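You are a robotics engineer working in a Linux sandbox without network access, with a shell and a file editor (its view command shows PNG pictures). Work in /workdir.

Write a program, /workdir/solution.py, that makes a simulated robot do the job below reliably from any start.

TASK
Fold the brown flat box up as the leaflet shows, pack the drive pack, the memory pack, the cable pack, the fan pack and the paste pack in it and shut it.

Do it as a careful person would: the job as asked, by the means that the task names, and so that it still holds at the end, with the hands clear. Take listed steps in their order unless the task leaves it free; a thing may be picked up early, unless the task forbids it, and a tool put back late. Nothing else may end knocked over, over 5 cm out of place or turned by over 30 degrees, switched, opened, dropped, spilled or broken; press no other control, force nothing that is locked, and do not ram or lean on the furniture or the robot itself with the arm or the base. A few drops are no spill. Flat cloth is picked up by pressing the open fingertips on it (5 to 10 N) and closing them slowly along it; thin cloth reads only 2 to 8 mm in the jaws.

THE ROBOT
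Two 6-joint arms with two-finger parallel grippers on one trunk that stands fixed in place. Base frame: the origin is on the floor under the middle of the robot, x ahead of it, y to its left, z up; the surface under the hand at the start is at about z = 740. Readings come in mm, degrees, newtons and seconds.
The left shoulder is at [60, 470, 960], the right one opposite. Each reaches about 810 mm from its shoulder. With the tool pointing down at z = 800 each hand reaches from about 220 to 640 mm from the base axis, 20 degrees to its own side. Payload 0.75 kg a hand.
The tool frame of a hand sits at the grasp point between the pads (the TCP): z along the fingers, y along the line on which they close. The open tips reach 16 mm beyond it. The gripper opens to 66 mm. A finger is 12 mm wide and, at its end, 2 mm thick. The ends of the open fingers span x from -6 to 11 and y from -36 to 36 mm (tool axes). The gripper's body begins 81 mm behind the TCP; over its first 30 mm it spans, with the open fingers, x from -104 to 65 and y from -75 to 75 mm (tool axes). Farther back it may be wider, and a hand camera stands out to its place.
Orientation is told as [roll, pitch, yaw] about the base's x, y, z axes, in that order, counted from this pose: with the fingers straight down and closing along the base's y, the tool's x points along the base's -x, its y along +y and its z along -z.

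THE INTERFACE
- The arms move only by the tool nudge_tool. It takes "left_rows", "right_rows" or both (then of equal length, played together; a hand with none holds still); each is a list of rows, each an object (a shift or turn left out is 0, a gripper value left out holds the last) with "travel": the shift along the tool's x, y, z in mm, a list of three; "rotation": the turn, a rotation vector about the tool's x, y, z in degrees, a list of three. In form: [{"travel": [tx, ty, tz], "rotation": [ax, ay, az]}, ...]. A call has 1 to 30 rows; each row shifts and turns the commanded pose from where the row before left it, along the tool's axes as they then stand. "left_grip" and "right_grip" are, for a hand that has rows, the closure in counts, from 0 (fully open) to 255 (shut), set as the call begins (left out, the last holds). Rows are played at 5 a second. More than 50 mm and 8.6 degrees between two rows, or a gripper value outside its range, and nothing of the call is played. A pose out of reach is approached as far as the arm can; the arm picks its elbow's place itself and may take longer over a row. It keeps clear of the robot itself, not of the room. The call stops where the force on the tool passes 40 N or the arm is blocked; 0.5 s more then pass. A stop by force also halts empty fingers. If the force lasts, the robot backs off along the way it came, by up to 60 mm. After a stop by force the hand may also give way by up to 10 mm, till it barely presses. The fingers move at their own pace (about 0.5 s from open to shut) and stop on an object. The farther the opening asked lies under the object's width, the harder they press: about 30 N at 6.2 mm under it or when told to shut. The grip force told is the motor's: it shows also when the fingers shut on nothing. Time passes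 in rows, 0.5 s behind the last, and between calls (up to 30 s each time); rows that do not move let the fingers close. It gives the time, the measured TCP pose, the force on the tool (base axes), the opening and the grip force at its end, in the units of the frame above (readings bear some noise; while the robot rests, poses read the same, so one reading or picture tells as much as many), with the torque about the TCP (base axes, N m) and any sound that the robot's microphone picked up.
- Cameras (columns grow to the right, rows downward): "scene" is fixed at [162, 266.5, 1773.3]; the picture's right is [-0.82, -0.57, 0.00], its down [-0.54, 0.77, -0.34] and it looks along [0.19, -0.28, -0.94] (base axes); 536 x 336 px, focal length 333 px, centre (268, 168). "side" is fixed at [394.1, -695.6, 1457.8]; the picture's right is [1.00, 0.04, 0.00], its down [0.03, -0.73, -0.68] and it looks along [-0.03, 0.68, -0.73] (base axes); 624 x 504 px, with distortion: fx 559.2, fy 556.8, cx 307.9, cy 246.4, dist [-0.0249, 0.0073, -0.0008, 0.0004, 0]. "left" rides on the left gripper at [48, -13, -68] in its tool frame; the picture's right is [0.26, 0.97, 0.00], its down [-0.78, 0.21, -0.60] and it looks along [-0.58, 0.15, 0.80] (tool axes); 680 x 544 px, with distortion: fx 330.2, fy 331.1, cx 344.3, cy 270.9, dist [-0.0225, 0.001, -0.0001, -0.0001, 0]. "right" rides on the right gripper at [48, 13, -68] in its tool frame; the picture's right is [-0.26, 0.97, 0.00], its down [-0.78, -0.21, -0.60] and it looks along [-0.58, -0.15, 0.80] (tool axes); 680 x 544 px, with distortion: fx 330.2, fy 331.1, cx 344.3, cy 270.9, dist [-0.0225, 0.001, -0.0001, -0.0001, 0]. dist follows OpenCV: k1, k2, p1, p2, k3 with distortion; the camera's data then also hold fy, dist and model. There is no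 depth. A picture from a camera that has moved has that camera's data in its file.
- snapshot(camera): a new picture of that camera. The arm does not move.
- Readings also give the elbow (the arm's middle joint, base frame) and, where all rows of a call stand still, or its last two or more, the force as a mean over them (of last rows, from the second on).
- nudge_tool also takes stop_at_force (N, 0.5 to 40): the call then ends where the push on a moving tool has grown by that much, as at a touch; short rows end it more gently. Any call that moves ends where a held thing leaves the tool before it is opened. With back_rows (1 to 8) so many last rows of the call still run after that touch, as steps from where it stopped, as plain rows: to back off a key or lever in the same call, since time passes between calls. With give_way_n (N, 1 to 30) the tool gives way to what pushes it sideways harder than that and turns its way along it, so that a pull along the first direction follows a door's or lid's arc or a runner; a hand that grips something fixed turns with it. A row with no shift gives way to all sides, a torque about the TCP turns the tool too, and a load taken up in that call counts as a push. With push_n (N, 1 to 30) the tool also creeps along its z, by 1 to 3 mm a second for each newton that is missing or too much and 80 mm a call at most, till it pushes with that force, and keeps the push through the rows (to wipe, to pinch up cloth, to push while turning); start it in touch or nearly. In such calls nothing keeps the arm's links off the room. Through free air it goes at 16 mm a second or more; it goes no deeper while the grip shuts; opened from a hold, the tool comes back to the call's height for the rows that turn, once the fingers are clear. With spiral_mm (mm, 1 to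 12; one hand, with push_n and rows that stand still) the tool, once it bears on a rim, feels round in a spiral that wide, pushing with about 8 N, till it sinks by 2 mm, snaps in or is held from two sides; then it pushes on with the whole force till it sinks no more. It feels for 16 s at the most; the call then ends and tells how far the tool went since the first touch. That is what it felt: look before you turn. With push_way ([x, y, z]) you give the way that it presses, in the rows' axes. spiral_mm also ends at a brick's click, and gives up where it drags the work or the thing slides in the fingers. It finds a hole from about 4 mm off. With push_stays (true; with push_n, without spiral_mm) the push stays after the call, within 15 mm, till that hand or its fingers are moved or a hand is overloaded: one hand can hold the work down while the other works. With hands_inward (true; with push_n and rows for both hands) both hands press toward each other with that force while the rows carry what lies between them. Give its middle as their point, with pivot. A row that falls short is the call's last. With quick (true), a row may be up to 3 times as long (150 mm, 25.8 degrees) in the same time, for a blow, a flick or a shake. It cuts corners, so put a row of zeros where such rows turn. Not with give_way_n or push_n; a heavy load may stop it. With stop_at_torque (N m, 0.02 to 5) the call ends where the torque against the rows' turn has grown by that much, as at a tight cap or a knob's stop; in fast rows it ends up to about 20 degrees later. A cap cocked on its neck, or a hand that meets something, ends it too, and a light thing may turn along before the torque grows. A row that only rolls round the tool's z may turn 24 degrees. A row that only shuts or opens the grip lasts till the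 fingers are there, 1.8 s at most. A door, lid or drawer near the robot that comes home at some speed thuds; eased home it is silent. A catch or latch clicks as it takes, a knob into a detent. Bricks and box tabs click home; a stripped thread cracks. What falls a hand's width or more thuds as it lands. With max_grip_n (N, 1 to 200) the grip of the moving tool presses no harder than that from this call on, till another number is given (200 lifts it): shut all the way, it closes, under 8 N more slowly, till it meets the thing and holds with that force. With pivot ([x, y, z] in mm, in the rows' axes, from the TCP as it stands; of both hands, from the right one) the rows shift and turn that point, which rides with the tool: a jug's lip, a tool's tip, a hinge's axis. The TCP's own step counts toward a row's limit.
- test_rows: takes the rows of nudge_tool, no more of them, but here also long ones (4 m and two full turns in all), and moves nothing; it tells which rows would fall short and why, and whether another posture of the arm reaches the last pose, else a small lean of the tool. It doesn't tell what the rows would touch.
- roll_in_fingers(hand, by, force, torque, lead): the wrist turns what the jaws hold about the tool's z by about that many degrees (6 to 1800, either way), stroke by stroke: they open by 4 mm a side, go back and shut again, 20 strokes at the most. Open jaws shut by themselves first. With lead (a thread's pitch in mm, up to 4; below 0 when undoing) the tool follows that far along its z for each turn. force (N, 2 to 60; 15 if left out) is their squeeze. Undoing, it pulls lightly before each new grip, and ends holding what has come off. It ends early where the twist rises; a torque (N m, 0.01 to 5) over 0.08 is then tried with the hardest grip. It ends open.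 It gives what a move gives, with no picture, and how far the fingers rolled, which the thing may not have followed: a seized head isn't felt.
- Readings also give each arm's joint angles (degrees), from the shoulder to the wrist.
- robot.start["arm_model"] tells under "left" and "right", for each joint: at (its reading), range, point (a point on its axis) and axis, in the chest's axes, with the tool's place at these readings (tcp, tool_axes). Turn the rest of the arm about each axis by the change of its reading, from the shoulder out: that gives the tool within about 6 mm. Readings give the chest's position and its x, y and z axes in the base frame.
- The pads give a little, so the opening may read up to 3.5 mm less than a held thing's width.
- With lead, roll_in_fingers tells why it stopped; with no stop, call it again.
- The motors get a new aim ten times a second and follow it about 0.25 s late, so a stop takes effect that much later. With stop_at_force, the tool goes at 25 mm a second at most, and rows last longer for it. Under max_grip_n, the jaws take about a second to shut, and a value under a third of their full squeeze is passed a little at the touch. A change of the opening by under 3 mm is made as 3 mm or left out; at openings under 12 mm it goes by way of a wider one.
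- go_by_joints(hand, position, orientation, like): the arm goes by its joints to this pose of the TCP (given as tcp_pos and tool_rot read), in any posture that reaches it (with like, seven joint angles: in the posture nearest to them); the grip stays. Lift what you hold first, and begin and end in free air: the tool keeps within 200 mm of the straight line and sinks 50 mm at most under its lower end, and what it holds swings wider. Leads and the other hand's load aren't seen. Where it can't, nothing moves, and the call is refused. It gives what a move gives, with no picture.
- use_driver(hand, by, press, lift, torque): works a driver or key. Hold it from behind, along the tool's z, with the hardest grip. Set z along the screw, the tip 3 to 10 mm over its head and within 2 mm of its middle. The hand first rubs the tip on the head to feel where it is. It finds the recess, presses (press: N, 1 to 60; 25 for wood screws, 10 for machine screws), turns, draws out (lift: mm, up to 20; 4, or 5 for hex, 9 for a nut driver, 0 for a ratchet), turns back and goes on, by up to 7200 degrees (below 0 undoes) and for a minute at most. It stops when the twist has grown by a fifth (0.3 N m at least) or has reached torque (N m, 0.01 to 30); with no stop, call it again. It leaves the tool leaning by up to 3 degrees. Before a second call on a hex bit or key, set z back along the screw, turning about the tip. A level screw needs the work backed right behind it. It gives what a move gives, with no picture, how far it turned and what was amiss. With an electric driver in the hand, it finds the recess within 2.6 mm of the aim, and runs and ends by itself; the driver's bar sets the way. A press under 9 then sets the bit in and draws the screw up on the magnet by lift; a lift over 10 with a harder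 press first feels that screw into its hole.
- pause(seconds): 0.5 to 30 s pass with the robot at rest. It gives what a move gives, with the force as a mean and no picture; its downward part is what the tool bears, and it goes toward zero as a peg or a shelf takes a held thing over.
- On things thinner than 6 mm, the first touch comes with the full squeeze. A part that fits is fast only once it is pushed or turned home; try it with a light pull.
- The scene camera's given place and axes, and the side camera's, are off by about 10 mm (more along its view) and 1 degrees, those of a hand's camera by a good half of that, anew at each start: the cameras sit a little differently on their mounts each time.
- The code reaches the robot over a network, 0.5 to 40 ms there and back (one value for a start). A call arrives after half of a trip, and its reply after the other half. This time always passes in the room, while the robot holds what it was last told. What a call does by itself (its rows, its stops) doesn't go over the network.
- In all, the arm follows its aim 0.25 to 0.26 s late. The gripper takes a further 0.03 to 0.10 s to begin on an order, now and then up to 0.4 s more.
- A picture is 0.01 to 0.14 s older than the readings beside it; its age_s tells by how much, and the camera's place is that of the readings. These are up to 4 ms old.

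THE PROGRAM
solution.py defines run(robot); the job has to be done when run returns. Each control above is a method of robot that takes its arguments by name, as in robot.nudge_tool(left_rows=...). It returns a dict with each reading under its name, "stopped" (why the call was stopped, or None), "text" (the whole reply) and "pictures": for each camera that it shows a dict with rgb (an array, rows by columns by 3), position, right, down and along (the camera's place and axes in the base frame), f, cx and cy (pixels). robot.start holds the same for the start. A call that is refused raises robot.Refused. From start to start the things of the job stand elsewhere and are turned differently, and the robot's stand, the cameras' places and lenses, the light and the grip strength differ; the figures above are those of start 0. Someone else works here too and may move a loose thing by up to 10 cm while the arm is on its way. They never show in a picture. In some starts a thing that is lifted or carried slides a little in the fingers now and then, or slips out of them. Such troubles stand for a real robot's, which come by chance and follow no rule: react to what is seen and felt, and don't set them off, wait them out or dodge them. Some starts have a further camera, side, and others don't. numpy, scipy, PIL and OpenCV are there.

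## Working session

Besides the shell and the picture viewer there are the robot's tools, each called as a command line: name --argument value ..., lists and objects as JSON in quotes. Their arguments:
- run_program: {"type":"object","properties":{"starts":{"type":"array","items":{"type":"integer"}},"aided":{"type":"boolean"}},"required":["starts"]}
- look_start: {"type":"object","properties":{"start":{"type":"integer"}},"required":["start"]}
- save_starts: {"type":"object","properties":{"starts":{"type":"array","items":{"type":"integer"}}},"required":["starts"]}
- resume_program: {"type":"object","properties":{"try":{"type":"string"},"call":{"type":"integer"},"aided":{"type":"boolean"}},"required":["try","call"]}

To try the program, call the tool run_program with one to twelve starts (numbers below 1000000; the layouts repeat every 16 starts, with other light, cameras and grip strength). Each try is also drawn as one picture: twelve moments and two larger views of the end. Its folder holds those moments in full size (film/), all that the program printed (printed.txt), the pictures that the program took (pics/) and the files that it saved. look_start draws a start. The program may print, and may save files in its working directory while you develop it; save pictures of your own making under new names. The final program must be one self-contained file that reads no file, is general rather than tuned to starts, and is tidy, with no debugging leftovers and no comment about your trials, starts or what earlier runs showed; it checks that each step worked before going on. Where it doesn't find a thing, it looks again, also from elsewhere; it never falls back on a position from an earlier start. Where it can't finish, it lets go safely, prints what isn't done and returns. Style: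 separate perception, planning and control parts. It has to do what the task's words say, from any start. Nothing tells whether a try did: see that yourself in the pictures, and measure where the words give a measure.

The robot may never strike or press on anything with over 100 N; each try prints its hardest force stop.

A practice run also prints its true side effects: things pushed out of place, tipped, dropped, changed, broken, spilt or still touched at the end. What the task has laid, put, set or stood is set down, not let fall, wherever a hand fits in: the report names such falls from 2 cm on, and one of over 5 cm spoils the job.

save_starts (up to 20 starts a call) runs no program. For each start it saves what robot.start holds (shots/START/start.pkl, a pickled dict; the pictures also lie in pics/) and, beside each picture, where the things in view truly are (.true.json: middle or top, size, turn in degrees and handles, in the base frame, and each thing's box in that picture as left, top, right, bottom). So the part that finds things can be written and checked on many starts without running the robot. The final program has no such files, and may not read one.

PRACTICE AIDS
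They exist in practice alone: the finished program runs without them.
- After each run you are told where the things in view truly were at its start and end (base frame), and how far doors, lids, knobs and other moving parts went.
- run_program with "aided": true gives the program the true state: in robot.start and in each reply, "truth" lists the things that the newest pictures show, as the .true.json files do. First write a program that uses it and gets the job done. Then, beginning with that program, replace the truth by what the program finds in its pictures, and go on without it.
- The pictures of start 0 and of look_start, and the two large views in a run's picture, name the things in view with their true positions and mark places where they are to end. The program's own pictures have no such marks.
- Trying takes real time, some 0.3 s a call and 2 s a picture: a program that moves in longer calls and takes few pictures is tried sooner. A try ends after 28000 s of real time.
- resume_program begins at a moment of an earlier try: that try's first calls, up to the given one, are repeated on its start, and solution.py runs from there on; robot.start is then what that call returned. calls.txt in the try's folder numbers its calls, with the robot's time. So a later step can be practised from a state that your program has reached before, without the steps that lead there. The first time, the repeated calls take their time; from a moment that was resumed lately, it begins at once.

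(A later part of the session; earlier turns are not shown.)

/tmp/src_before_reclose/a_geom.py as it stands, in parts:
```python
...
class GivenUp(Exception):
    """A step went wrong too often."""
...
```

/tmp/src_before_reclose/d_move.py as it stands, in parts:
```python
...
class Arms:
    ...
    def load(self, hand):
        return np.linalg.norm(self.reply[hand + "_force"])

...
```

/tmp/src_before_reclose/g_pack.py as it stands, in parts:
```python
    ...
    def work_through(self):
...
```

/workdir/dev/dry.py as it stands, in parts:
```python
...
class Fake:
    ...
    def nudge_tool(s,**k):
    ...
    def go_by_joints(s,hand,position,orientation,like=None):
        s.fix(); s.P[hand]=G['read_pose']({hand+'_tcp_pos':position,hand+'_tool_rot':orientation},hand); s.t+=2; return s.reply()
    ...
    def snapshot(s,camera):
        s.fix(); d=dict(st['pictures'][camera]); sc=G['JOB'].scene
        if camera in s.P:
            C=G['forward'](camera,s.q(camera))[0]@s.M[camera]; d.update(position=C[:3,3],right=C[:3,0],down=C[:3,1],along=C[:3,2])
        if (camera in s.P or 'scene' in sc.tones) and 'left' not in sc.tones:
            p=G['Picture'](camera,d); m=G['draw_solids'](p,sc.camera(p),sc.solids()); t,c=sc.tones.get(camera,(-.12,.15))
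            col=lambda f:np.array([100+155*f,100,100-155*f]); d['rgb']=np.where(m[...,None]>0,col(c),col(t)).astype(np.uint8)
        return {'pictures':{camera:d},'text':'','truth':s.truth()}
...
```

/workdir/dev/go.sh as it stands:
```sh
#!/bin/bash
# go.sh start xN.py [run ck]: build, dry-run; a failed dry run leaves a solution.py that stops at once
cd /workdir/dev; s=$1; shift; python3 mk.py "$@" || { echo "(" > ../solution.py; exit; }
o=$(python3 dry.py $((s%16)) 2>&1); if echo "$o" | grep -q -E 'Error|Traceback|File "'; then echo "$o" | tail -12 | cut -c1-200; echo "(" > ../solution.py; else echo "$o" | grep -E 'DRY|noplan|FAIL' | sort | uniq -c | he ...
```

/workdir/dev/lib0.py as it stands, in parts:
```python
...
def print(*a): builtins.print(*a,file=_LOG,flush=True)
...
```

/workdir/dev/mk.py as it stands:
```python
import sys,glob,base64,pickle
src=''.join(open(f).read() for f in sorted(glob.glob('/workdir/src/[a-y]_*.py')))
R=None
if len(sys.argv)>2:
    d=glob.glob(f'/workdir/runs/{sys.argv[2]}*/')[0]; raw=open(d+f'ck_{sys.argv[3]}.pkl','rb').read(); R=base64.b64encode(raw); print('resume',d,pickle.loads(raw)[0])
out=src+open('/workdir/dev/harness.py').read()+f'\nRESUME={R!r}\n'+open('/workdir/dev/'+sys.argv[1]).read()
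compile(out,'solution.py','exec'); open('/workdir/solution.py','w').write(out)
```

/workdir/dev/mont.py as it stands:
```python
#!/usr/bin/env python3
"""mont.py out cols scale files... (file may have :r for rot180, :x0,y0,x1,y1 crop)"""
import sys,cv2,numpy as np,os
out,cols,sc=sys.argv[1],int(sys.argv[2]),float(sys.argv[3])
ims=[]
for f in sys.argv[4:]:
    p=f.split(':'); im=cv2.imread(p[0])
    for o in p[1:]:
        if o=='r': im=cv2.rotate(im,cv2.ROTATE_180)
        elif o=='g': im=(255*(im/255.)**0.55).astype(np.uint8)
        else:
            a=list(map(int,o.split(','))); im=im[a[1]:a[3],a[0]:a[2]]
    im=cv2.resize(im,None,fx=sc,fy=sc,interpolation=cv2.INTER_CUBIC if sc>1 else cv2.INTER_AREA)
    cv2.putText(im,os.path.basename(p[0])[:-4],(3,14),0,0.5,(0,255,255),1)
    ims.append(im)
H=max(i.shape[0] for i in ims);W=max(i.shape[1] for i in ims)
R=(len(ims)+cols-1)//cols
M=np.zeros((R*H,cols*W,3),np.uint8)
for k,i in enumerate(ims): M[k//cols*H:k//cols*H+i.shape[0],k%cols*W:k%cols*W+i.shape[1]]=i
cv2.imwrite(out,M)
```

View /workdir/runs/072_start207/film.png

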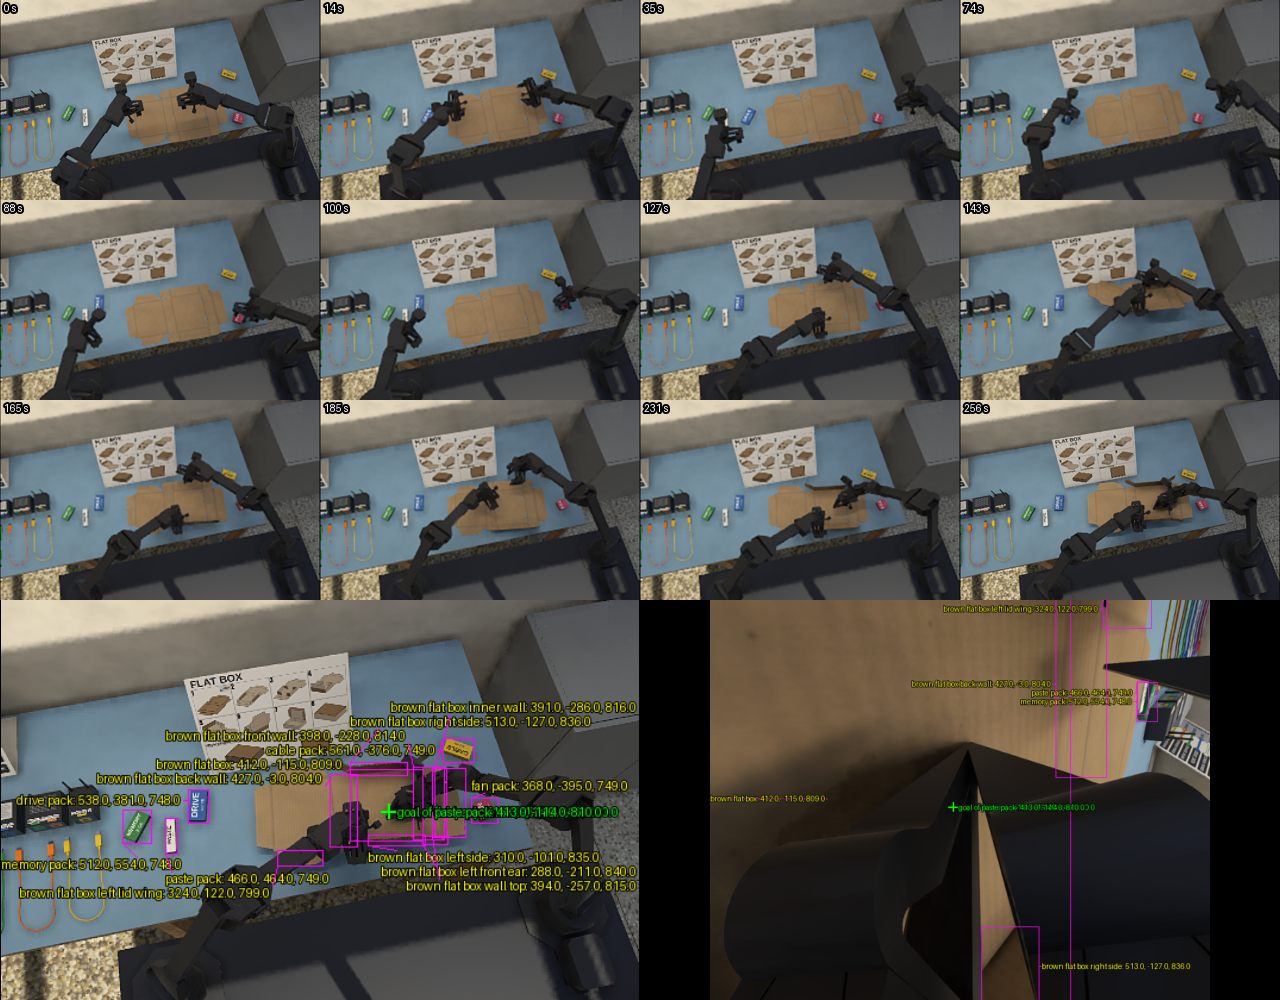

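```bash
cd /workdir && python3 - <<'E'
import json,numpy as np,cv2
c=json.load(open('runs/072_start207/pics/175_side.json'));print({k:c[k] for k in c if k!='dist'})
p=np.array([396,-190,815])-c['position'];f=c.get('f') or c.get('fx')
u=c['cx']+f*np.dot(p,c['right'])/np.dot(p,c['along']);v=c['cy']+f*np.dot(p,c['down'])/np.dot(p,c['along']);print(u,v)
im=cv2.imread('runs/072_start207/pics/175_side.png');u,v=int(u),int(v)
im=im[max(v-80,0):v+60,max(u-100,0):u+100];im=(255*(im/255.)**.6).astype(np.uint8)
cv2.imwrite('/tmp/m1.png',cv2.resize(im,None,fx=6,fy=6,interpolation=cv2.INTER_CUBIC))
E
```

```text
{'position': [3.1, 863.3, 1417.3], 'right': [-0.8075, -0.5899, 0.0], 'down': [-0.3273, 0.448, -0.832], 'along': [0.4907, -0.6718, -0.5548], 'f': 596.0, 'cx': 307.9, 'cy': 246.4, 'fy': 593.4, 'model': 'radial', 'age_s': 0.036}
454.69626559122514 198.43215266316025
```

View /tmp/m1.png

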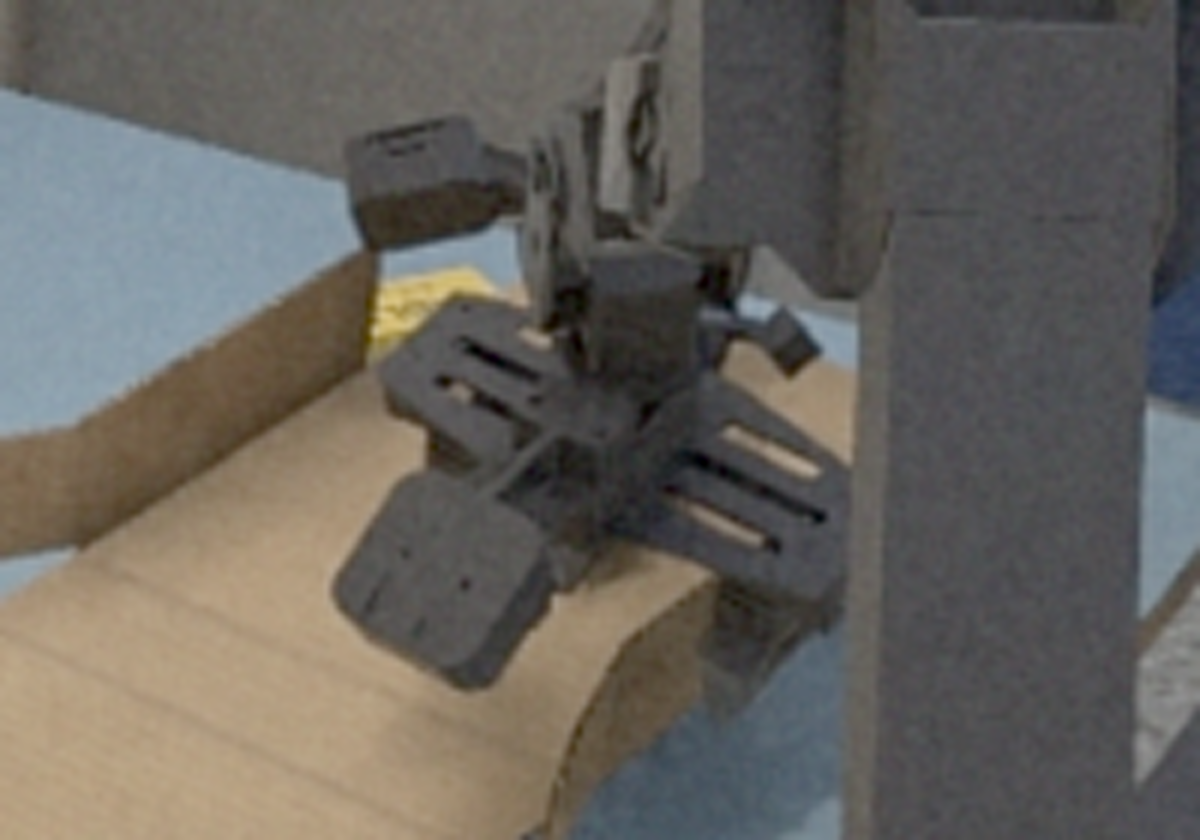

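```bash
cd /workdir/runs/071_start207/pics && python3 /workdir/dev/mont.py /tmp/m1.png 3 4 148_right.png:180,190,300,290:g 175_right.png:180,190,300,290:g 183_right.png:180,190,300,290:g 148_right.png:440,130,560,230:g 175_right.png:440,130,560,230:g 183_right.png:440,130,560,230:g
```

```text
(no output)
```

View /tmp/m1.png

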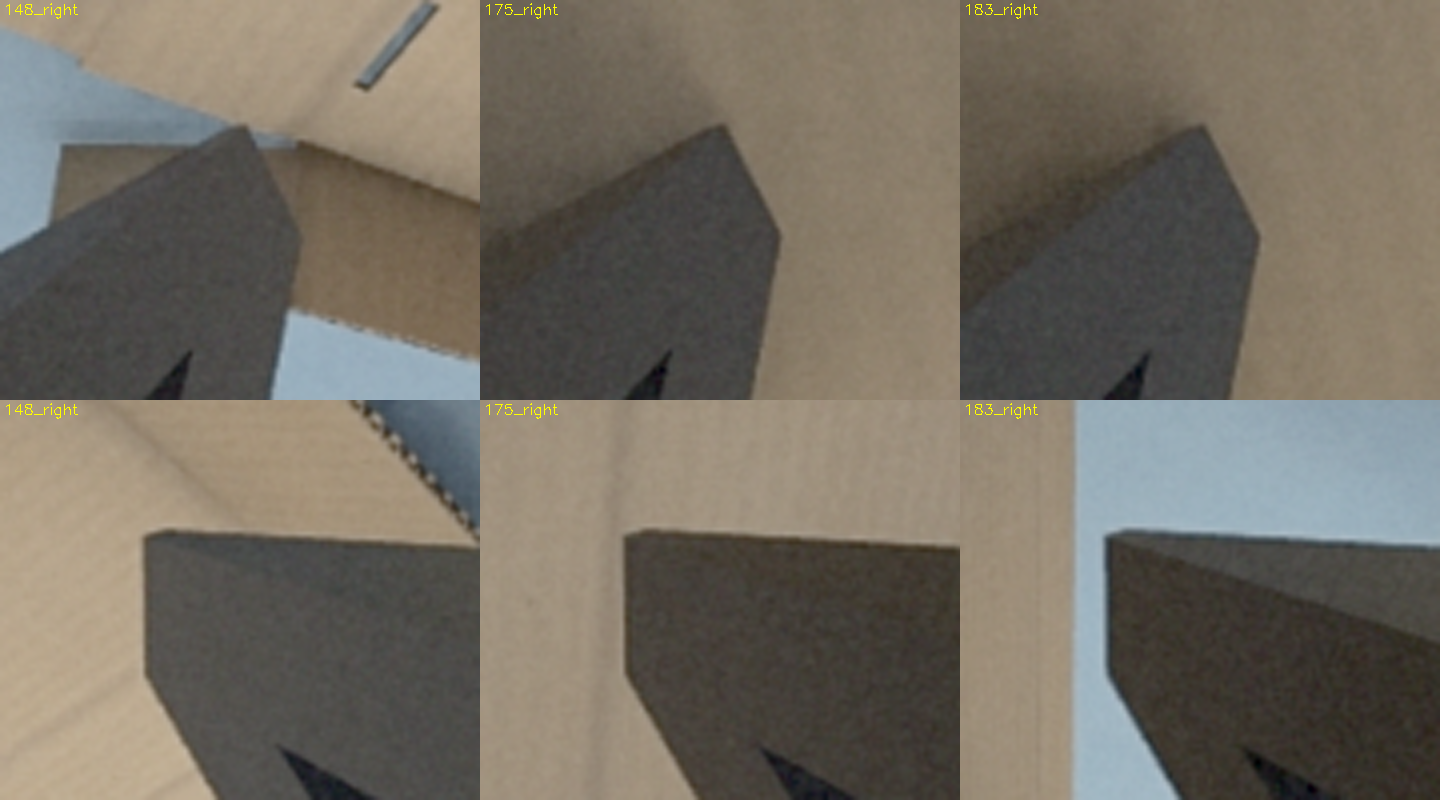

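```bash
cd /workdir && cat > solution.py <<'E'
def run(robot):
    robot.nudge_tool(left_rows=[{"travel":[0,0,-40]}]*2)
    for p,o in (([330,-110,900],[0,-25,-65]),([270,-170,890],[0,-25,-40]),([440,-90,910],[0,-25,-90]),([300,300,980],[0,0,-40])):
        try: robot.go_by_joints(hand='left',position=p,orientation=o); robot.snapshot(camera='left')
        except Exception as e: print(str(e)[:150])
    robot.snapshot(camera='side'); robot.snapshot(camera='scene')
E
```

```text
(no output)
```

resume_program --try "071_start207" --call 149 --aided true

```text
start 207: the program ran to its end; ended at 261 s after 9 calls; force stops 0; side effects: flat box is still touched; flat box front is still touched; picture: runs/073_start207/film.png
truly, at the start (base frame, mm): brown flat box middle [389.0, -100.0, 741.0], turned -1.0 degrees; drive pack middle [450.0, 342.0, 748.0], turned -125.0 degrees; brown flat box inside top [389.0, -98.0, 743.0], turned -1.0 degrees; memory pack middle [512.0, 554.0, 748.0], turned -124.0 degrees; cable pack middle [561.0, -376.0, 749.0], turned -34.0 degrees; fan pack middle [298.0, -350.0, 749.0], turned -119.0 degrees; paste pack middle [466.0, 464.0, 749.0], turned -94.0 degrees; brown flat box lid flap middle [397.0, 225.0, 741.0], turned to 0.0 degrees (shut 90.0, open 0.0); brown flat box left side middle [261.0, -97.0, 741.0], turned to 0.0 degrees (shut 90.0, open 0.0); brown flat box back wall middle [392.0, 14.0, 741.0], turned to -0.0 degrees (shut 90.0, open 0.0); brown flat box lid middle [394.0, 121.0, 741.0], turned to 0.0 degrees (shut 90.0, open 0.0); brown flat box left lid wing middle [277.0, 128.0, 741.0], turned to 0.0 degrees (shut 90.0, open 0.0); brown flat box left back ear middle [264.0, 16.0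, 741.0], turned to 0.0 degrees (shut 90.0, open 0.0); brown flat box front wall middle [386.0, -213.0, 741.0], turned to -0.0 degrees (shut 90.0, open 0.0); brown flat box left front ear middle [258.0, -209.0, 741.0], turned to -0.0 degrees (shut 90.0, open 0.0); brown flat box wall top middle [385.0, -243.0, 741.0], turned to -0.0 degrees (shut 90.0, open 0.0)
truly, at the end (base frame, mm): brown flat box middle [412.0, -116.0, 808.0], turned -7.0 degrees; drive pack middle [538.0, 381.0, 748.0], turned -101.0 degrees; brown flat box inside top [412.0, -114.0, 810.0], turned -7.0 degrees; memory pack middle [512.0, 554.0, 748.0], turned -124.0 degrees; cable pack middle [561.0, -376.0, 749.0], turned -34.0 degrees; fan pack middle [368.0, -395.0, 749.0], turned -78.0 degrees; paste pack middle [466.0, 464.0, 749.0], turned -94.0 degrees; brown flat box left side middle [310.0, -101.0, 835.0], turned to 86.6 degrees (shut 90.0, open 0.0); brown flat box front wall middle [398.0, -228.0, 814.0], turned to -0.5 degrees (shut 90.0, open 0.0); brown flat box back wall middle [426.0, -3.0, 803.0], turned to 1.2 degrees (shut 90.0, open 0.0); brown flat box right side middle [513.0, -127.0, 835.0], turned to 89.7 degrees (shut 90.0, open 0.0); brown flat box left front ear middle [288.0, -211.0, 840.0], turned to -15.6 degrees (shut 90.0, open 0.0); brown flat box wall top middle [394.0, -257.0, 815.0], turned to -0.0 degrees (shut 90.0, open 0.0); brown flat box left back ear middle [316.0, 10.0, 829.0], turned to -15.6 degrees (shut 90.0, open 0.0); brown flat box inner wall middle [390.0, -287.0, 816.0], turned to -0.0 degrees (shut 90.0, open 0.0); brown flat box right front ear middle [514.0, -236.0, 840.0], turned to -31.0 degrees (shut 90.0, open 0.0)
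truly, parts that move: brown flat box lid flap turns from 90 (shut) to 0 (open) degrees: 0 at the start, 0 to 0 on the way, 0 at the end; brown flat box left side turns from 90 (shut) to 0 (open) degrees: 0 at the start, 0 to 86.6 on the way, 86.6 at the end; brown flat box back wall turns from 90 (shut) to 0 (open) degrees: -0 at the start, -0 to 1.2 on the way, 1.2 at the end; brown flat box lid turns from 90 (shut) to 0 (open) degrees: 0 at the start, 0 to 0 on the way, 0 at the end; brown flat box left lid wing turns from 90 (shut) to 0 (open) degrees: 0 at the start, 0 to 0.1 on the way, 0.1 at the end; brown flat box left back ear turns from 90 (shut) to 0 (open) degrees: 0 at the start, -15.6 to 0 on the way, -15.6 at the end; brown flat box front wall turns from 90 (shut) to 0 (open) degrees: -0 at the start, -0.5 to -0 on the way, -0.5 at the end; brown flat box left front ear turns from 90 (shut) to 0 (open) degrees: -0 at the start, -15.6 to -0 on the way, -15.6 at the end
it found no way there; nothing moved
it found no way there; nothing moved
```

```bash
cd /workdir/runs/073_start207/pics && ls *.png && python3 /workdir/dev/mont.py /tmp/m1.png 2 1.1 $(ls *left.png | head -1):r:g $(ls *side.png):g
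```

```text
178_left.png
182_left.png
183_side.png
184_scene.png
```

View /tmp/m1.png

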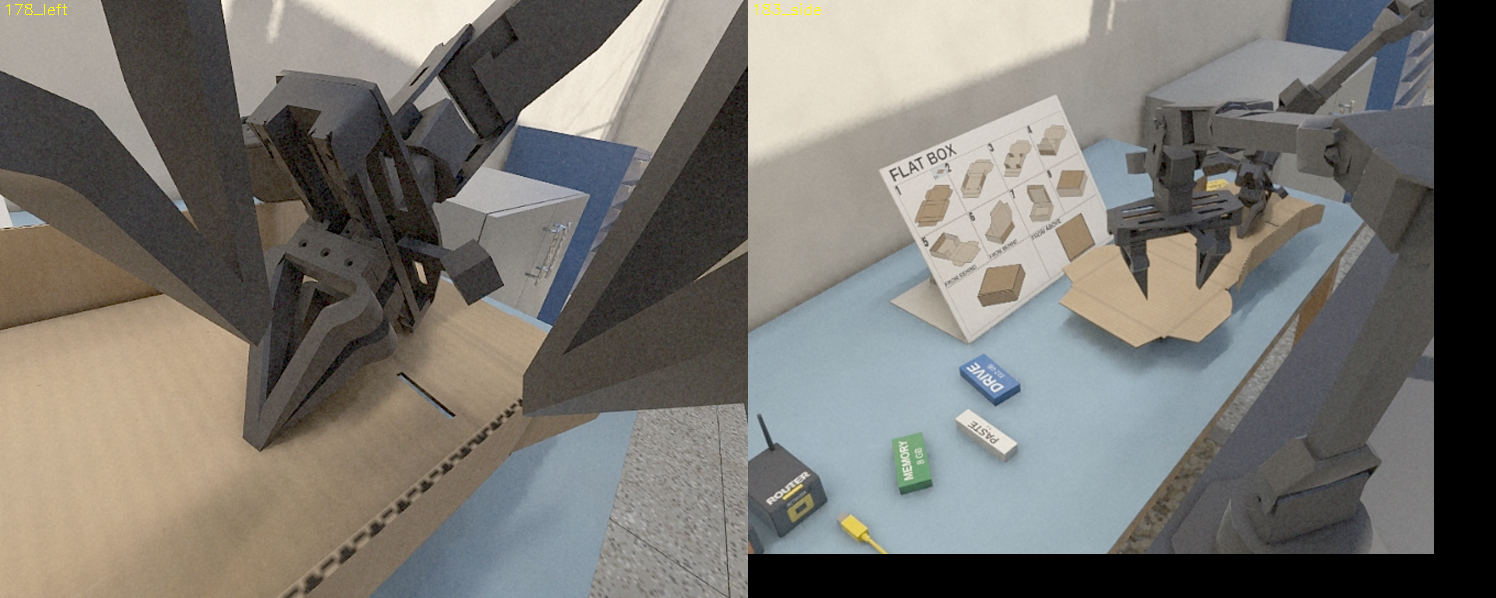

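```bash
cd /workdir/runs/071_start208 && grep pause calls.txt | tr '\n' ';'; echo; cd pics; ls *scene.png | tr '\n' ' '; python3 /workdir/dev/mont.py /tmp/m1.png 6 1.6 $(ls *scene.png | sed -n '14,31p' | sed 's/$/:180,70,340,250/')
```

```text
77 139.4 s pause;83 149.6 s pause;107 191.4 s pause;129 236.3 s pause;166 286.7 s pause;191 323.9 s pause;213 361.8 s pause;288 455.2 s pause;314 489.1 s pause;337 523.8 s pause;362 557.6 s pause;404 629.9 s pause;429 666.7 s pause;
000_scene.png 003_scene.png 029_scene.png 052_scene.png 064_scene.png 069_scene.png 079_scene.png 105_scene.png 110_scene.png 117_scene.png 133_scene.png 138_scene.png 144_scene.png 157_scene.png 161_scene.png 171_scene.png 175_scene.png 184_scene.png 196_scene.png 200_scene.png 209_scene.png 222_scene.png 226_scene.png 232_scene.png 245_scene.png 249_scene.png 254_scene.png 299_scene.png 303_scene.png 308_scene.png 323_scene.png 327_scene.png 334_scene.png 349_scene.png 353_scene.png 359_scene.png 370_scene.png 374_scene.png 382_scene.png 397_scene.png 401_scene.png 412_scene.png 416_scene.png 425_scene.png 437_scene.png 441_scene.png 449_scene.png 463_scene.png 474_scene.png 485_scene.png 495_scene.png 508_scene.png 520_scene.png 535_scene.png 548_scene.png 572_scene.png 578_scene.png 587_scene.png 605_scene.png 617_scene.png 621_scene.png 631_scene.png 635_scene.png 643_scene.png 675_scene.png 
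```

```bash
cd /workdir && cat src/b_see2.py | sed -n '1,254p' | awk '/^def (search_box|search_leaflet|measure_mount|bare_table|search_pack|locate_pack|pack_|finger)/{skip=1;print;next} /^(def|class|[A-Z_]+ =|#)/{skip=0} !skip'
```

```text
# ---- finding things on the table

# How far red and blue stand over green in each thing, as logarithms beside the table's: the two ends of a range.
HUES = {"table": ((0, 0), (-0.03, 0.03)), "card": ((0.37, -0.38), (0.41, -0.44)),
        "paste": ((0.19, -0.11), (0.23, -0.15)), "drive": ((-0.03, 0.2), (-0.4, 0.45)),
        "memory": ((-0.36, -0.24), (-0.4, -0.65)), "cable": ((0.37, -0.58), (0.42, -1.7)),
        "fan": ((0.9, 0.15), (1.1, -0.3))}
SHINE = {"drive": 0.9, "memory": 0.8, "cable": 1.3, "fan": 1.1, "paste": 1.4}     # their brightness beside the table's
WORKTOP = box_frame(480, 0, 0), 330, 670          # the middle and half the size of the searched part of the table


def hue_distance(hue, name):
    start, end = np.array(HUES[name], np.float32)
    share = np.clip((hue - start) @ (end - start) / np.sum((end - start) ** 2), 0, 1)
    return np.linalg.norm(hue - start - share[..., None] * (end - start), axis=-1)


class Chart:
    """A picture laid out flat on a grid in the xy plane of a frame."""

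    def __init__(self, scene, picture, frame, half_x, half_y, cell):
        self.frame, self.cell, self.table_hue = frame, cell, scene.table_hue.get(picture.name)
        xs, ys = np.arange(-half_x, half_x, cell), np.arange(-half_y, half_y, cell)
        self.grid = np.stack(np.meshgrid(xs, ys, [0.0]), -1)[:, :, 0]
        self.pixels = picture.project(scene.camera(picture), apply(frame, self.grid)).astype(np.float32)
        self.hue, self.brightness = self.lay_out(picture.hue), self.lay_out(picture.brightness)
        self.hidden = self.lay_out(scene.hidden(picture)) > 0
        self.lit = (self.brightness > 0.3 * np.percentile(picture.brightness, 75)) & ~self.hidden

    def lay_out(self, image):
        return cv2.remap(image.astype(np.float32), self.pixels, None, cv2.INTER_LINEAR)

    def like(self, *names):
        """1 where the hue is that of one of these things, 0 where it is that of another or too dark to tell."""
        distances = {name: hue_distance(self.hue - self.table_hue, name) for name in HUES}
        own = np.min([distances.pop(name) for name in names], axis=0)
        other = np.min(list(distances.values()), axis=0)
        return np.clip((other / (other + own + 1e-6) - 0.3) / 0.4, 0, 1) * self.lit

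    def shining(self, name, ground):
        """Like the top of a pack, in hue and in brightness beside the ground around it; its lettering is filled in."""
        window = (int(110 / self.cell),) * 2
        usual = (cv2.blur(self.brightness * ground, window) + 0.1) / (cv2.blur(ground, window) + 0.001)
        top = self.like(name) * np.clip((self.brightness / usual / SHINE[name] - 0.45) / 0.3, 0, 1)
        disc = cv2.getStructuringElement(cv2.MORPH_ELLIPSE, (2 * int(11 / self.cell) + 1,) * 2)
        return cv2.morphologyEx(top.astype(np.float32), cv2.MORPH_CLOSE, disc)

    def patch(self, reach, yaw):
        """The coordinates, in a thing's own turned frame, of the cells round its middle."""
        steps = np.arange(-int(reach / self.cell), int(reach / self.cell) + 1) * self.cell
        x, y = np.meshgrid(steps, steps)
        return x * cos(yaw) + y * sin(yaw), y * cos(yaw) - x * sin(yaw)

    def band(self, distance, low, high):
        """A stencil of the cells whose distance lies between these two."""
        return np.clip(0.5 + np.minimum(distance - low, high - distance) / self.cell, 0, 1)

    def best(self, terms, yaws):
        """The greatest sum of some layers' means under their stencils, and the frame in which it is found."""
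        best = (-np.inf, None)
        for yaw in yaws:
            total = sum(cv2.filter2D(layer.astype(np.float32), -1, (stencil / np.abs(stencil).sum()).astype(np.float32),
                                     borderType=cv2.BORDER_CONSTANT) for layer, stencil in terms(yaw))
            at = np.unravel_index(total.argmax(), total.shape)
            if total[at] > best[0]:
                best = (float(total[at]), self.frame @ rigid(self.grid[at], rotation(Z * yaw)))
        return best


def place_of(frame):
    return np.array([*frame[:2, 3], heading_of(frame)])


def search_box(scene, picture, yaws):
SWING = {"side": (0, 112), "front ear": (-70, 112), "back ear": (-70, 112), "wing": (0, 120), "flap": (0, 112)}
# Rough shapes that the front wall and the lid may have.
SHAPES = {"front": [{"front": front, "ridge": ridge, "inner": inner} for front in range(0, 91, 10)
                    for ridge, inner in ((0, 0), (30, 65), (55, 54), (79, 101))],
          "back": [{"back": back, "lid": lid, "flap": 62} for back in range(0, 91, 9)
                   for lid in range(0, 82, 9)] + [SHUT]}
LOST = 0.05                       # with a greater misfit the box isn't where or how it is believed to be


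def refit(scene, pictures, screens=()):
    for picture in pictures:
        scene.fit(picture, screens)


def reach_of(scene, name):
    """Solids round all the places where a crease may bring its panels."""
    shapes = SHAPES[name][::7] if name in SHAPES else [{name: angle} for angle in np.linspace(*SWING[kind(name)], 5)]
    swept = np.concatenate([np.vstack([apply(poses[kin], SLABS[kin]) for kin in family(name)])
                            for poses in (fold(scene.frame, {**scene.angles, **shape}) for shape in shapes)])
    corners = swept[ConvexHull(swept).vertices]
    return corners + 6 * unit(corners - corners.mean(0))


def read_crease(scene, pictures, name):
    """Set a crease's angle to the one at which its panel's edges show best; the expected angle is favoured."""
    index = scene.ANGLE[name]
    expected, spread = scene.mean[index], max(math.sqrt(scene.covariance[index, index]), 3.0)
    angles = np.arange(*SWING[kind(name)], 2.0)
    marks = [scene.edge_marks(pictures, [name], {name: angle}).sum() for angle in angles]
    marks = np.convolve(marks, [0.25, 0.5, 0.25], "same") - np.minimum(0.5 * ((angles - expected) / spread) ** 2, 5)
    near = angles[(marks > marks.max() - 1.5) & (np.abs(angles - angles[marks.argmax()]) < 12)]
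    scene.expect_angle(name, near.mean(), max(near.std(), 1.5))


def evidence(scene, pictures):
    """How well the believed box agrees with the pictures, in its edges and in its colour."""
    return scene.edge_marks(pictures).sum() + 0.1 * scene.agreement(pictures)[0]


def read_shape(scene, pictures, root):
    """Set the creases of the front wall or the lid to the shape that fits the pictures best."""
    trials = [scene.supposing()]
    for number in np.argsort(-scene.agreement(pictures, SHAPES[root]))[:3]:
        trials.append(scene.supposing())
        for name, angle in SHAPES[root][number].items():
            trials[-1].expect_angle(name, angle, 6)
    for trial in trials:
        refit(trial, pictures)
    marks = np.array([evidence(trial, pictures) for trial in trials])
    scene.adopt(trials[(marks + [8, 0, 0, 0]).argmax()])


def loose_creases(locked):
    """The creases that a knock may have changed; the front wall's and the back wall's stand for all beyond them."""
    return [name for name in CREASES if (name in SHAPES or kind(name) in SWING) and not (locked and name in LOCKED)]


def fits_pictures(scene, pictures, names=PANELS, least_mark=0.1):
    marks = scene.edge_marks(pictures, names)
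    return scene.misfit(pictures, names) < LOST and marks.sum() + 3 > least_mark * len(marks)


def read_creases(scene, pictures, doubtful):
    for name in CREASES:
        if name in SHAPES and name in doubtful:
            read_shape(scene, pictures, name)
        elif name in doubtful or PANELS[name][0] in set(SIDES) & set(doubtful):
            read_crease(scene, pictures, name)
    refit(scene, pictures)


def make_out(scene, pictures, doubtful):
    """Find the box's place and read these creases in the pictures, the scene camera's first; tells if all fits."""
    sure = [name for name in PANELS if not any(name in family(crease) for crease in doubtful)]
    scene.expect_place()
    near = scene.supposing()
    refit(near, pictures[::-1], [reach_of(near, name) for name in doubtful])
    trials = [near]
    if not fits_pictures(near, pictures, sure):
        far = scene.supposing()
        far.expect_place(search_box(far, pictures[0], far.place[2] + np.arange(-60, 61, 3))[1], 10.0, 3.0)
        refit(far, pictures, [reach_of(far, name) for name in doubtful])
        trials += [far, scene.supposing()]
    for trial in trials:
        read_creases(trial, pictures, doubtful)
    scene.adopt(max(trials, key=lambda trial: evidence(trial, pictures)))
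    return fits_pictures(scene, pictures) and scene.edge_marks(pictures).sum() > 10


def search_leaflet(scene, picture):
def match_pack(scene, picture, name, frame, half, cell, yaws):
    """The best match for a pack that stands on the xy plane of a frame: its score and its frame."""
    width, length, height = PACKS[name]
    chart = Chart(scene, picture, frame @ rigid(Z * height), *half, cell)
    ground = chart.like("table", "card")
    top = chart.shining(name, ground)
    if name == "paste" and scene.leaflet is not None:
        on_leaflet = apply(inverse(scene.leaflet) @ chart.frame, chart.grid)
        top *= (on_leaflet[..., 0] < -12) | (np.abs(on_leaflet[..., 1]) > 290)

    def terms(yaw):
        x, y = chart.patch(math.hypot(width, length) / 2 + 20, yaw)
        outside = np.maximum(np.abs(x) - width / 2, np.abs(y) - length / 2)
        return [(top, chart.band(outside, -8, 0)), (-top, chart.band(outside, 0, 7)),
                (0.4 * (ground + chart.hidden - 1), chart.band(outside, 7, 16))]

    score, found = chart.best(terms, yaws)
    return score, found @ rigid(Z * -height)


def in_tray(scene, name, frame):
    """Whether a pack in this frame lies wholly over the box's floor."""
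    points = apply(inverse(scene.frame) @ frame, pack_points(name))
    return bool((np.abs(points[:, :2]) < (SIDE_U + 4, WALL_V + 4)).all())


def level_under(scene, name, frame):
    """How high over the table a pack lies that is seen in this frame: it may have fallen on others in the box."""
    points = apply(inverse(scene.frame) @ frame, pack_points(name))
    borne = np.zeros(len(points), bool)
    for other, place in scene.packed.items():
        borne |= (2 * np.abs(apply(inverse(place), points)[:, :2]) < PACKS[other][:2]).all(1)
    return CARD * in_tray(scene, name, frame) + PACKS[name][2] * min(2.5 * borne.mean(), 1.0)


def search_pack(scene, picture, name):
def locate_pack(scene, picture, name, near, reach):
def bare_table(scene, pictures):
```

View /tmp/m1.png

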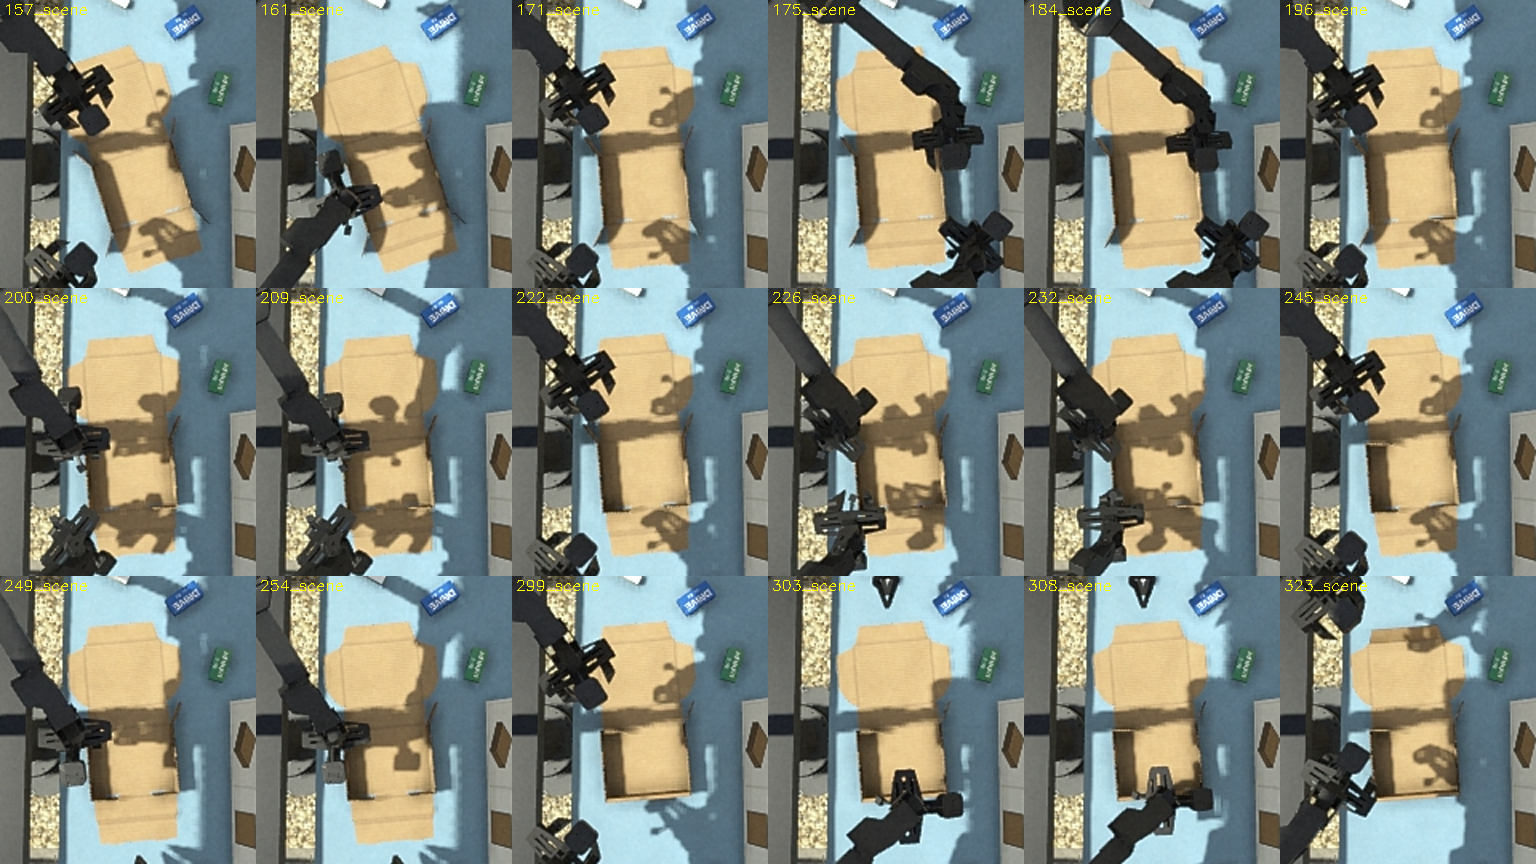

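```bash
cd /workdir && cat > dev/y7.py <<'E'
_at=Job.attempt
def _a(s,title,most):
    if title==ROLLING: raise GivenUp('enough')
    _at(s,title,min(most,4))
Job.attempt=_a
def main(j):
    try: j.work_through(); log('DONE',SPY.clock,SPY.n,SPY.pics)
    except GivenUp as e: log('GIVEN UP',e)
E
dev/go.sh 0 y7.py; sed -n '/^class Scene/,$p' src/b_see.py
```

```text
built
class Scene:
    """What is known of the arms' and cameras' errors, the box's place and its creases, as one Gaussian."""

    JOINTS = {"left": slice(0, 6), "right": slice(6, 12)}
    CAMERA = {"left": slice(12, 18), "right": slice(18, 24), "scene": slice(24, 30)}
    PLACE = slice(30, 33)
    ANGLE = {name: 33 + i for i, name in enumerate(CREASES)}
    JITTER = slice(33 + len(CREASES), 39 + len(CREASES))          # of the camera, in one picture

    def __init__(self, start):
        self.mount = {hand: inverse(read_pose(start, hand)) @ Picture(hand, start["pictures"][hand]).given
                      for hand in HANDS}
        self.forget()

    def forget(self):
        self.mean = np.zeros(self.JITTER.stop)
        spread = np.full(self.JITTER.stop, 0.02)
        for hand in HANDS:
            spread[self.JOINTS[hand]] = [1.0, 0.7, 0.7, 2.5, 2.0, 1.5]
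            spread[self.CAMERA[hand]] = [8, 8, 8, 0.5, 0.5, 0.5]
        spread[self.CAMERA["scene"]] = [10, 10, 18, 1, 1, 1]
        self.covariance = np.diag(spread ** 2)
        self.tones, self.table_hue = {}, {}
        self.leaflet, self.bare = None, np.zeros((0, 2))      # its frame, and the points where the table is empty
        self.carried = {}                             # which pack a hand holds
        self.loose, self.packed = {}, {}              # the packs' frames: in the base frame, and in the box's

    # ---- what is believed

    @property
    def place(self):
        return self.mean[self.PLACE].copy()

    @property
    def frame(self):
        return box_frame(*self.place)

    @property
    def angles(self):
        return {name: self.mean[index] for name, index in self.ANGLE.items()}

    @property
    def panels(self):
        return fold(self.frame, self.angles)

    def solids(self, frame=None, angles=None):
        poses = fold(self.frame if frame is None else frame, {**self.angles, **(angles or {})})
        return [apply(poses[name], SLABS[name]) for name in PANELS]

    def obstacles(self, without=()):
        """Points on the leaflet and on the loose packs."""
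        points = [apply(frame, pack_points(name)) for name, frame in self.loose.items() if name not in without]
        return np.vstack([np.zeros((0, 3)), *points] + ([] if self.leaflet is None else [apply(self.leaflet, LEAFLET)]))

    def supposing(self, place=None, angles=None):
        """A copy with the box elsewhere or folded otherwise."""
        scene = copy.copy(self)
        scene.mean, scene.covariance = self.mean.copy(), self.covariance.copy()
        scene.mean[self.PLACE] = self.place if place is None else place
        for name, angle in (angles or {}).items():
            scene.mean[self.ANGLE[name]] = angle
        return scene

    def adopt(self, other):
        self.mean, self.covariance = other.mean, other.covariance

    def joint_errors(self, hand):
        return self.mean[self.JOINTS[hand]]

    def true_joints(self, picture):
        return solve(picture.name, picture.given @ inverse(self.mount[picture.name])) + self.joint_errors(picture.name)

    def camera(self, picture):
        """Where the camera really stood."""
        pose = picture.given
        if picture.name in HANDS:
            pose = forward(picture.name, self.true_joints(picture))[0] @ self.mount[picture.name]
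        return nudged(pose, self.mean[self.CAMERA[picture.name]] + self.mean[self.JITTER])

    def assume(self, part, mean, covariance):
        """Forget what was known of this part of the state."""
        index = np.atleast_1d(np.arange(len(self.mean))[part])
        self.mean[index] = mean
        self.covariance[index, :] = 0
        self.covariance[:, index] = 0
        self.covariance[np.ix_(index, index)] = covariance

    def expect_place(self, place=None, shift=8.0, swing=3.0):
        self.assume(self.PLACE, self.place if place is None else place, np.diag([shift, shift, swing]) ** 2)

    def expect_angle(self, name, angle, spread=4.0):
        self.assume(self.ANGLE[name], angle, spread ** 2)

    # ---- telling card from table

    def learn_tones(self, pictures):
        """Note how warm table and card look to a camera, from where the box is believed to lie."""
        card, table, hues = [], [], []
        for picture in pictures:
            mask = draw_solids(picture, self.camera(picture), self.solids())
            lit = picture.brightness > 0.5 * np.percentile(picture.brightness, 70)
            around = cv2.dilate(mask, np.ones((picture.size[0] // 8,) * 2, np.uint8)) > mask
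            card.append(picture.warmth[(mask > 0) & lit])
            table.append(picture.warmth[around & lit])
            hues.append(picture.hue[around & lit])
        card, table = np.median(np.concatenate(card)), np.concatenate(table)
        blue = table < np.percentile(table, 10) + 0.06
        self.tones[pictures[0].name] = np.median(table[blue]), card
        self.table_hue[pictures[0].name] = np.median(np.concatenate(hues)[blue], axis=0)

    def hidden(self, picture):
        """A mask of what the robot itself covers in a picture."""
        mask = draw_solids(picture, self.camera(picture), picture.arms)
        if picture.in_hand:
            mask |= draw_solids(picture, nudged(self.mount[picture.name], self.mean[self.CAMERA[picture.name]]),
                                picture.in_hand)
        return mask > 0

    def layers(self, picture):
        """How much a picture looks like card (1) or table (0), or nan; and masks of sure card and sure table."""
        if picture.layers is None:
            table, card = self.tones[picture.name]
            score = (picture.warmth - table) / (card - table)
            light = picture.brightness / np.percentile(picture.brightness, 75)
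            light[self.hidden(picture)] = 0
            sure = [((np.abs(score - value) < 0.28) & (light > least)).astype(np.float32)
                    for value, least in ((1.02, 0.1), (0, 0.3))]
            picture.layers = np.where((light > 0.3) & (score < 1.45), score, np.nan), *sure
        return picture.layers

    def agreement(self, pictures, choices=({},)):
        """For each choice of angles: how well the box so folded covers the card seen in the pictures, and no table."""
        totals = np.zeros(len(choices))
        for picture in pictures:
            shrink = 1 if picture.name == "scene" else 4
            _, card, table = self.layers(picture)
            votes = cv2.resize(card - 2 * table, tuple(picture.size // shrink), interpolation=cv2.INTER_AREA)
            camera = self.camera(picture)
            for i, angles in enumerate(choices):
                totals[i] += votes[draw_solids(picture, camera, self.solids(None, angles), shrink) > 0].sum()
        return totals

    def misfit(self, pictures, names=PANELS):
        """The share of these panels at whose believed place the pictures show bare table."""
        poses = self.panels
        points = np.vstack([apply(poses[name], SURFACE[name]) for name in names])
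        wrong = right = 0.0
        for picture in pictures:
            _, card, table = self.layers(picture)
            pixels = picture.project(self.camera(picture), points)
            margin = 3 if picture.name == "scene" else 9
            wrong += sample(cv2.erode(table, np.ones((margin, margin))), pixels, 0).sum()
            right += sample(card, pixels, 0).sum()
        return wrong / (wrong + right + 30)

    def edge_marks(self, pictures, names=PANELS, angles=None):
        """Marks for the points in view on these panels' cut edges: up to 0.55 where an edge shows, else below 0."""
        poses, marks = fold(self.frame, {**self.angles, **(angles or {})}), []
        points = np.vstack([apply(poses[name], CUTS[name][0]) for name in names])
        ways = np.vstack([CUTS[name][1] @ poses[name][:3, :3].T for name in names])
        for picture in pictures:
            camera, (_, card, table) = self.camera(picture), self.layers(picture)
            pixels, normals = image_normals(picture, camera, points, ways, ways)
            pace, weight = (0.6, 0.5) if picture.name == "scene" else (1.5, 1.0)
            across = pixels[:, None] + pace * np.arange(-3, 4)[:, None] * normals[:, None]
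            blue, brown = sample(table, across, 0), sample(card, across, 0)
            known = ((blue + brown)[:, [0, -1]] > 0.5).all(1) & in_sight(poses, camera[:3, 3], points)
            shade, warmth = np.log(sample(picture.brightness, across, 0) + 8), sample(picture.warmth, across, 0)
            step = (np.abs(shade[:, 3:-1] - shade[:, 1:-3]) * (brown.max(1, keepdims=True) > 0.5)
                    + 2 * np.abs(warmth[:, 3:-1] - warmth[:, 1:-3])).max(1)
            marks.append(weight * (np.clip((step - 0.04) / 0.12, 0, 1) - 0.45 - (blue.min(1) > 0.5))[known])
        return np.concatenate(marks)

    # ---- fitting

    def outline(self, picture, camera, screens):
        """The points on the box's outline that no screen covers: panel numbers, points, pixels, normals and depths."""
        poses, parts = self.panels, []
        for number, name in enumerate(PANELS):
            points, tangents = EDGES[name]
            outward = np.cross(tangents, Z)
            view = apply(inverse(poses[name]), camera[:3, 3]) - points
            upper = ((view * outward).sum(1) > 0) != (view[:, 2] > 0)
            axes = poses[name][:3, :3].T
            bulge = outward + np.where(upper, 1, -1)[:, None] * Z
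            parts.append((np.full(len(points), number), apply(poses[name], points + upper[:, None] * CARD * Z),
                          tangents @ axes, bulge @ axes))
        numbers, points, tangents, outward = (np.concatenate(part) for part in zip(*parts))
        pixels, normals = image_normals(picture, camera, points, tangents, outward)
        depth = (points - camera[:3, 3]) @ camera[:3, 2]
        keep = picture.holds(pixels, 6) & (depth > 40)
        mask = draw_solids(picture, camera, self.solids() + list(screens)).astype(np.float32)
        beyond = np.clip(4 * picture.focal[0] / np.maximum(depth, 40), 2.5, 12)[:, None]
        keep &= sample(mask, pixels + beyond * normals, 0) + sample(mask, pixels + 2.5 * normals, 0) < 0.5
        return numbers[keep], points[keep], pixels[keep], normals[keep], depth[keep]

    def sensitivity(self, picture, camera, numbers, points, pixels, normals):
        """How far each outline point moves along its normal for a unit change in each part of the state."""
        slope = np.column_stack([((picture.project(camera, points + 0.1 * axis) - pixels) * normals).sum(1) * 10
                                 for axis in (X, Y, Z)])

        def swing(axis, about):
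            return np.radians((np.cross(axis, points - about) * slope).sum(1))

        rows = np.zeros((len(points), len(self.mean)))
        own = np.column_stack([slope @ camera[:3, :3]] + [swing(axis, camera[:3, 3]) for axis in camera[:3, :3].T])
        rows[:, self.CAMERA[picture.name]] = rows[:, self.JITTER] = -own
        if picture.name in HANDS:
            _, axes, centres = forward(picture.name, self.true_joints(picture))
            rows[:, self.JOINTS[picture.name]] = -np.column_stack([swing(*joint) for joint in zip(axes, centres)])
        rows[:, self.PLACE] = np.column_stack([slope[:, :2], swing(Z, self.frame[:3, 3])])
        poses = self.panels
        for number, name in enumerate(PANELS):
            while name != "floor":
                point, axis = crease_line(name)
                rates = swing(poses[name][:3, :3] @ axis, apply(poses[name], point))
                rows[numbers == number, self.ANGLE[name]] = rates[numbers == number]
                name = PANELS[name][0]
        return rows

    def fit(self, picture, screens=()):
        """Bring the belief in line with the box's outline in a picture; tells if that could be done."""
        jitter = [0.3] * 3 + [0.02] * 3 if picture.name == "scene" else [0.6] * 3 + [0.15] * 3
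        self.assume(self.JITTER, 0, np.diag(jitter) ** 2)
        score, run = self.layers(picture)[0], 3 if picture.name == "scene" else 5
        prior, weight = self.mean.copy(), np.linalg.inv(self.covariance)
        doubt, information, fitting = None, weight, np.zeros(0, bool)
        for _ in range(9):
            camera = self.camera(picture)
            numbers, points, pixels, normals, depth = self.outline(picture, camera, screens)
            if len(points) < 8:
                break
            rows = self.sensitivity(picture, camera, numbers, points, pixels, normals)
            noise = np.hypot(0.5, 0.7 * picture.focal[0] / depth)
            if doubt is None:
                doubt = np.percentile(np.sqrt(((rows @ self.covariance) * rows).sum(1)), 90)
            offsets = find_edges(score, pixels, normals, int(np.clip(3 * doubt, 4, 60)), run)
            found = np.isfinite(offsets)
            rows, offsets, noise = rows[found], offsets[found], noise[found]
            width, step = np.maximum(noise, 0.5 * doubt), np.zeros(len(prior))
            for _ in range(4):
                trust = 0.4 / width ** 2 / (1 + ((offsets - rows @ step) / (1.5 * width)) ** 2)
                information = weight + (rows.T * trust) @ rows
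                step = np.linalg.solve(information, (rows.T * trust) @ offsets + weight @ (prior - self.mean))
            self.mean += step
            fitting = np.abs(offsets - rows @ step) < 2 * noise
            doubt *= 0.55
        good, bad = int(fitting.sum()), int((~fitting).sum())
        if good < 15 or bad > 0.6 * good:
            self.mean = prior
            return False
        self.covariance = np.linalg.inv(information)
        self.mean[self.JITTER] = 0
        return True
```

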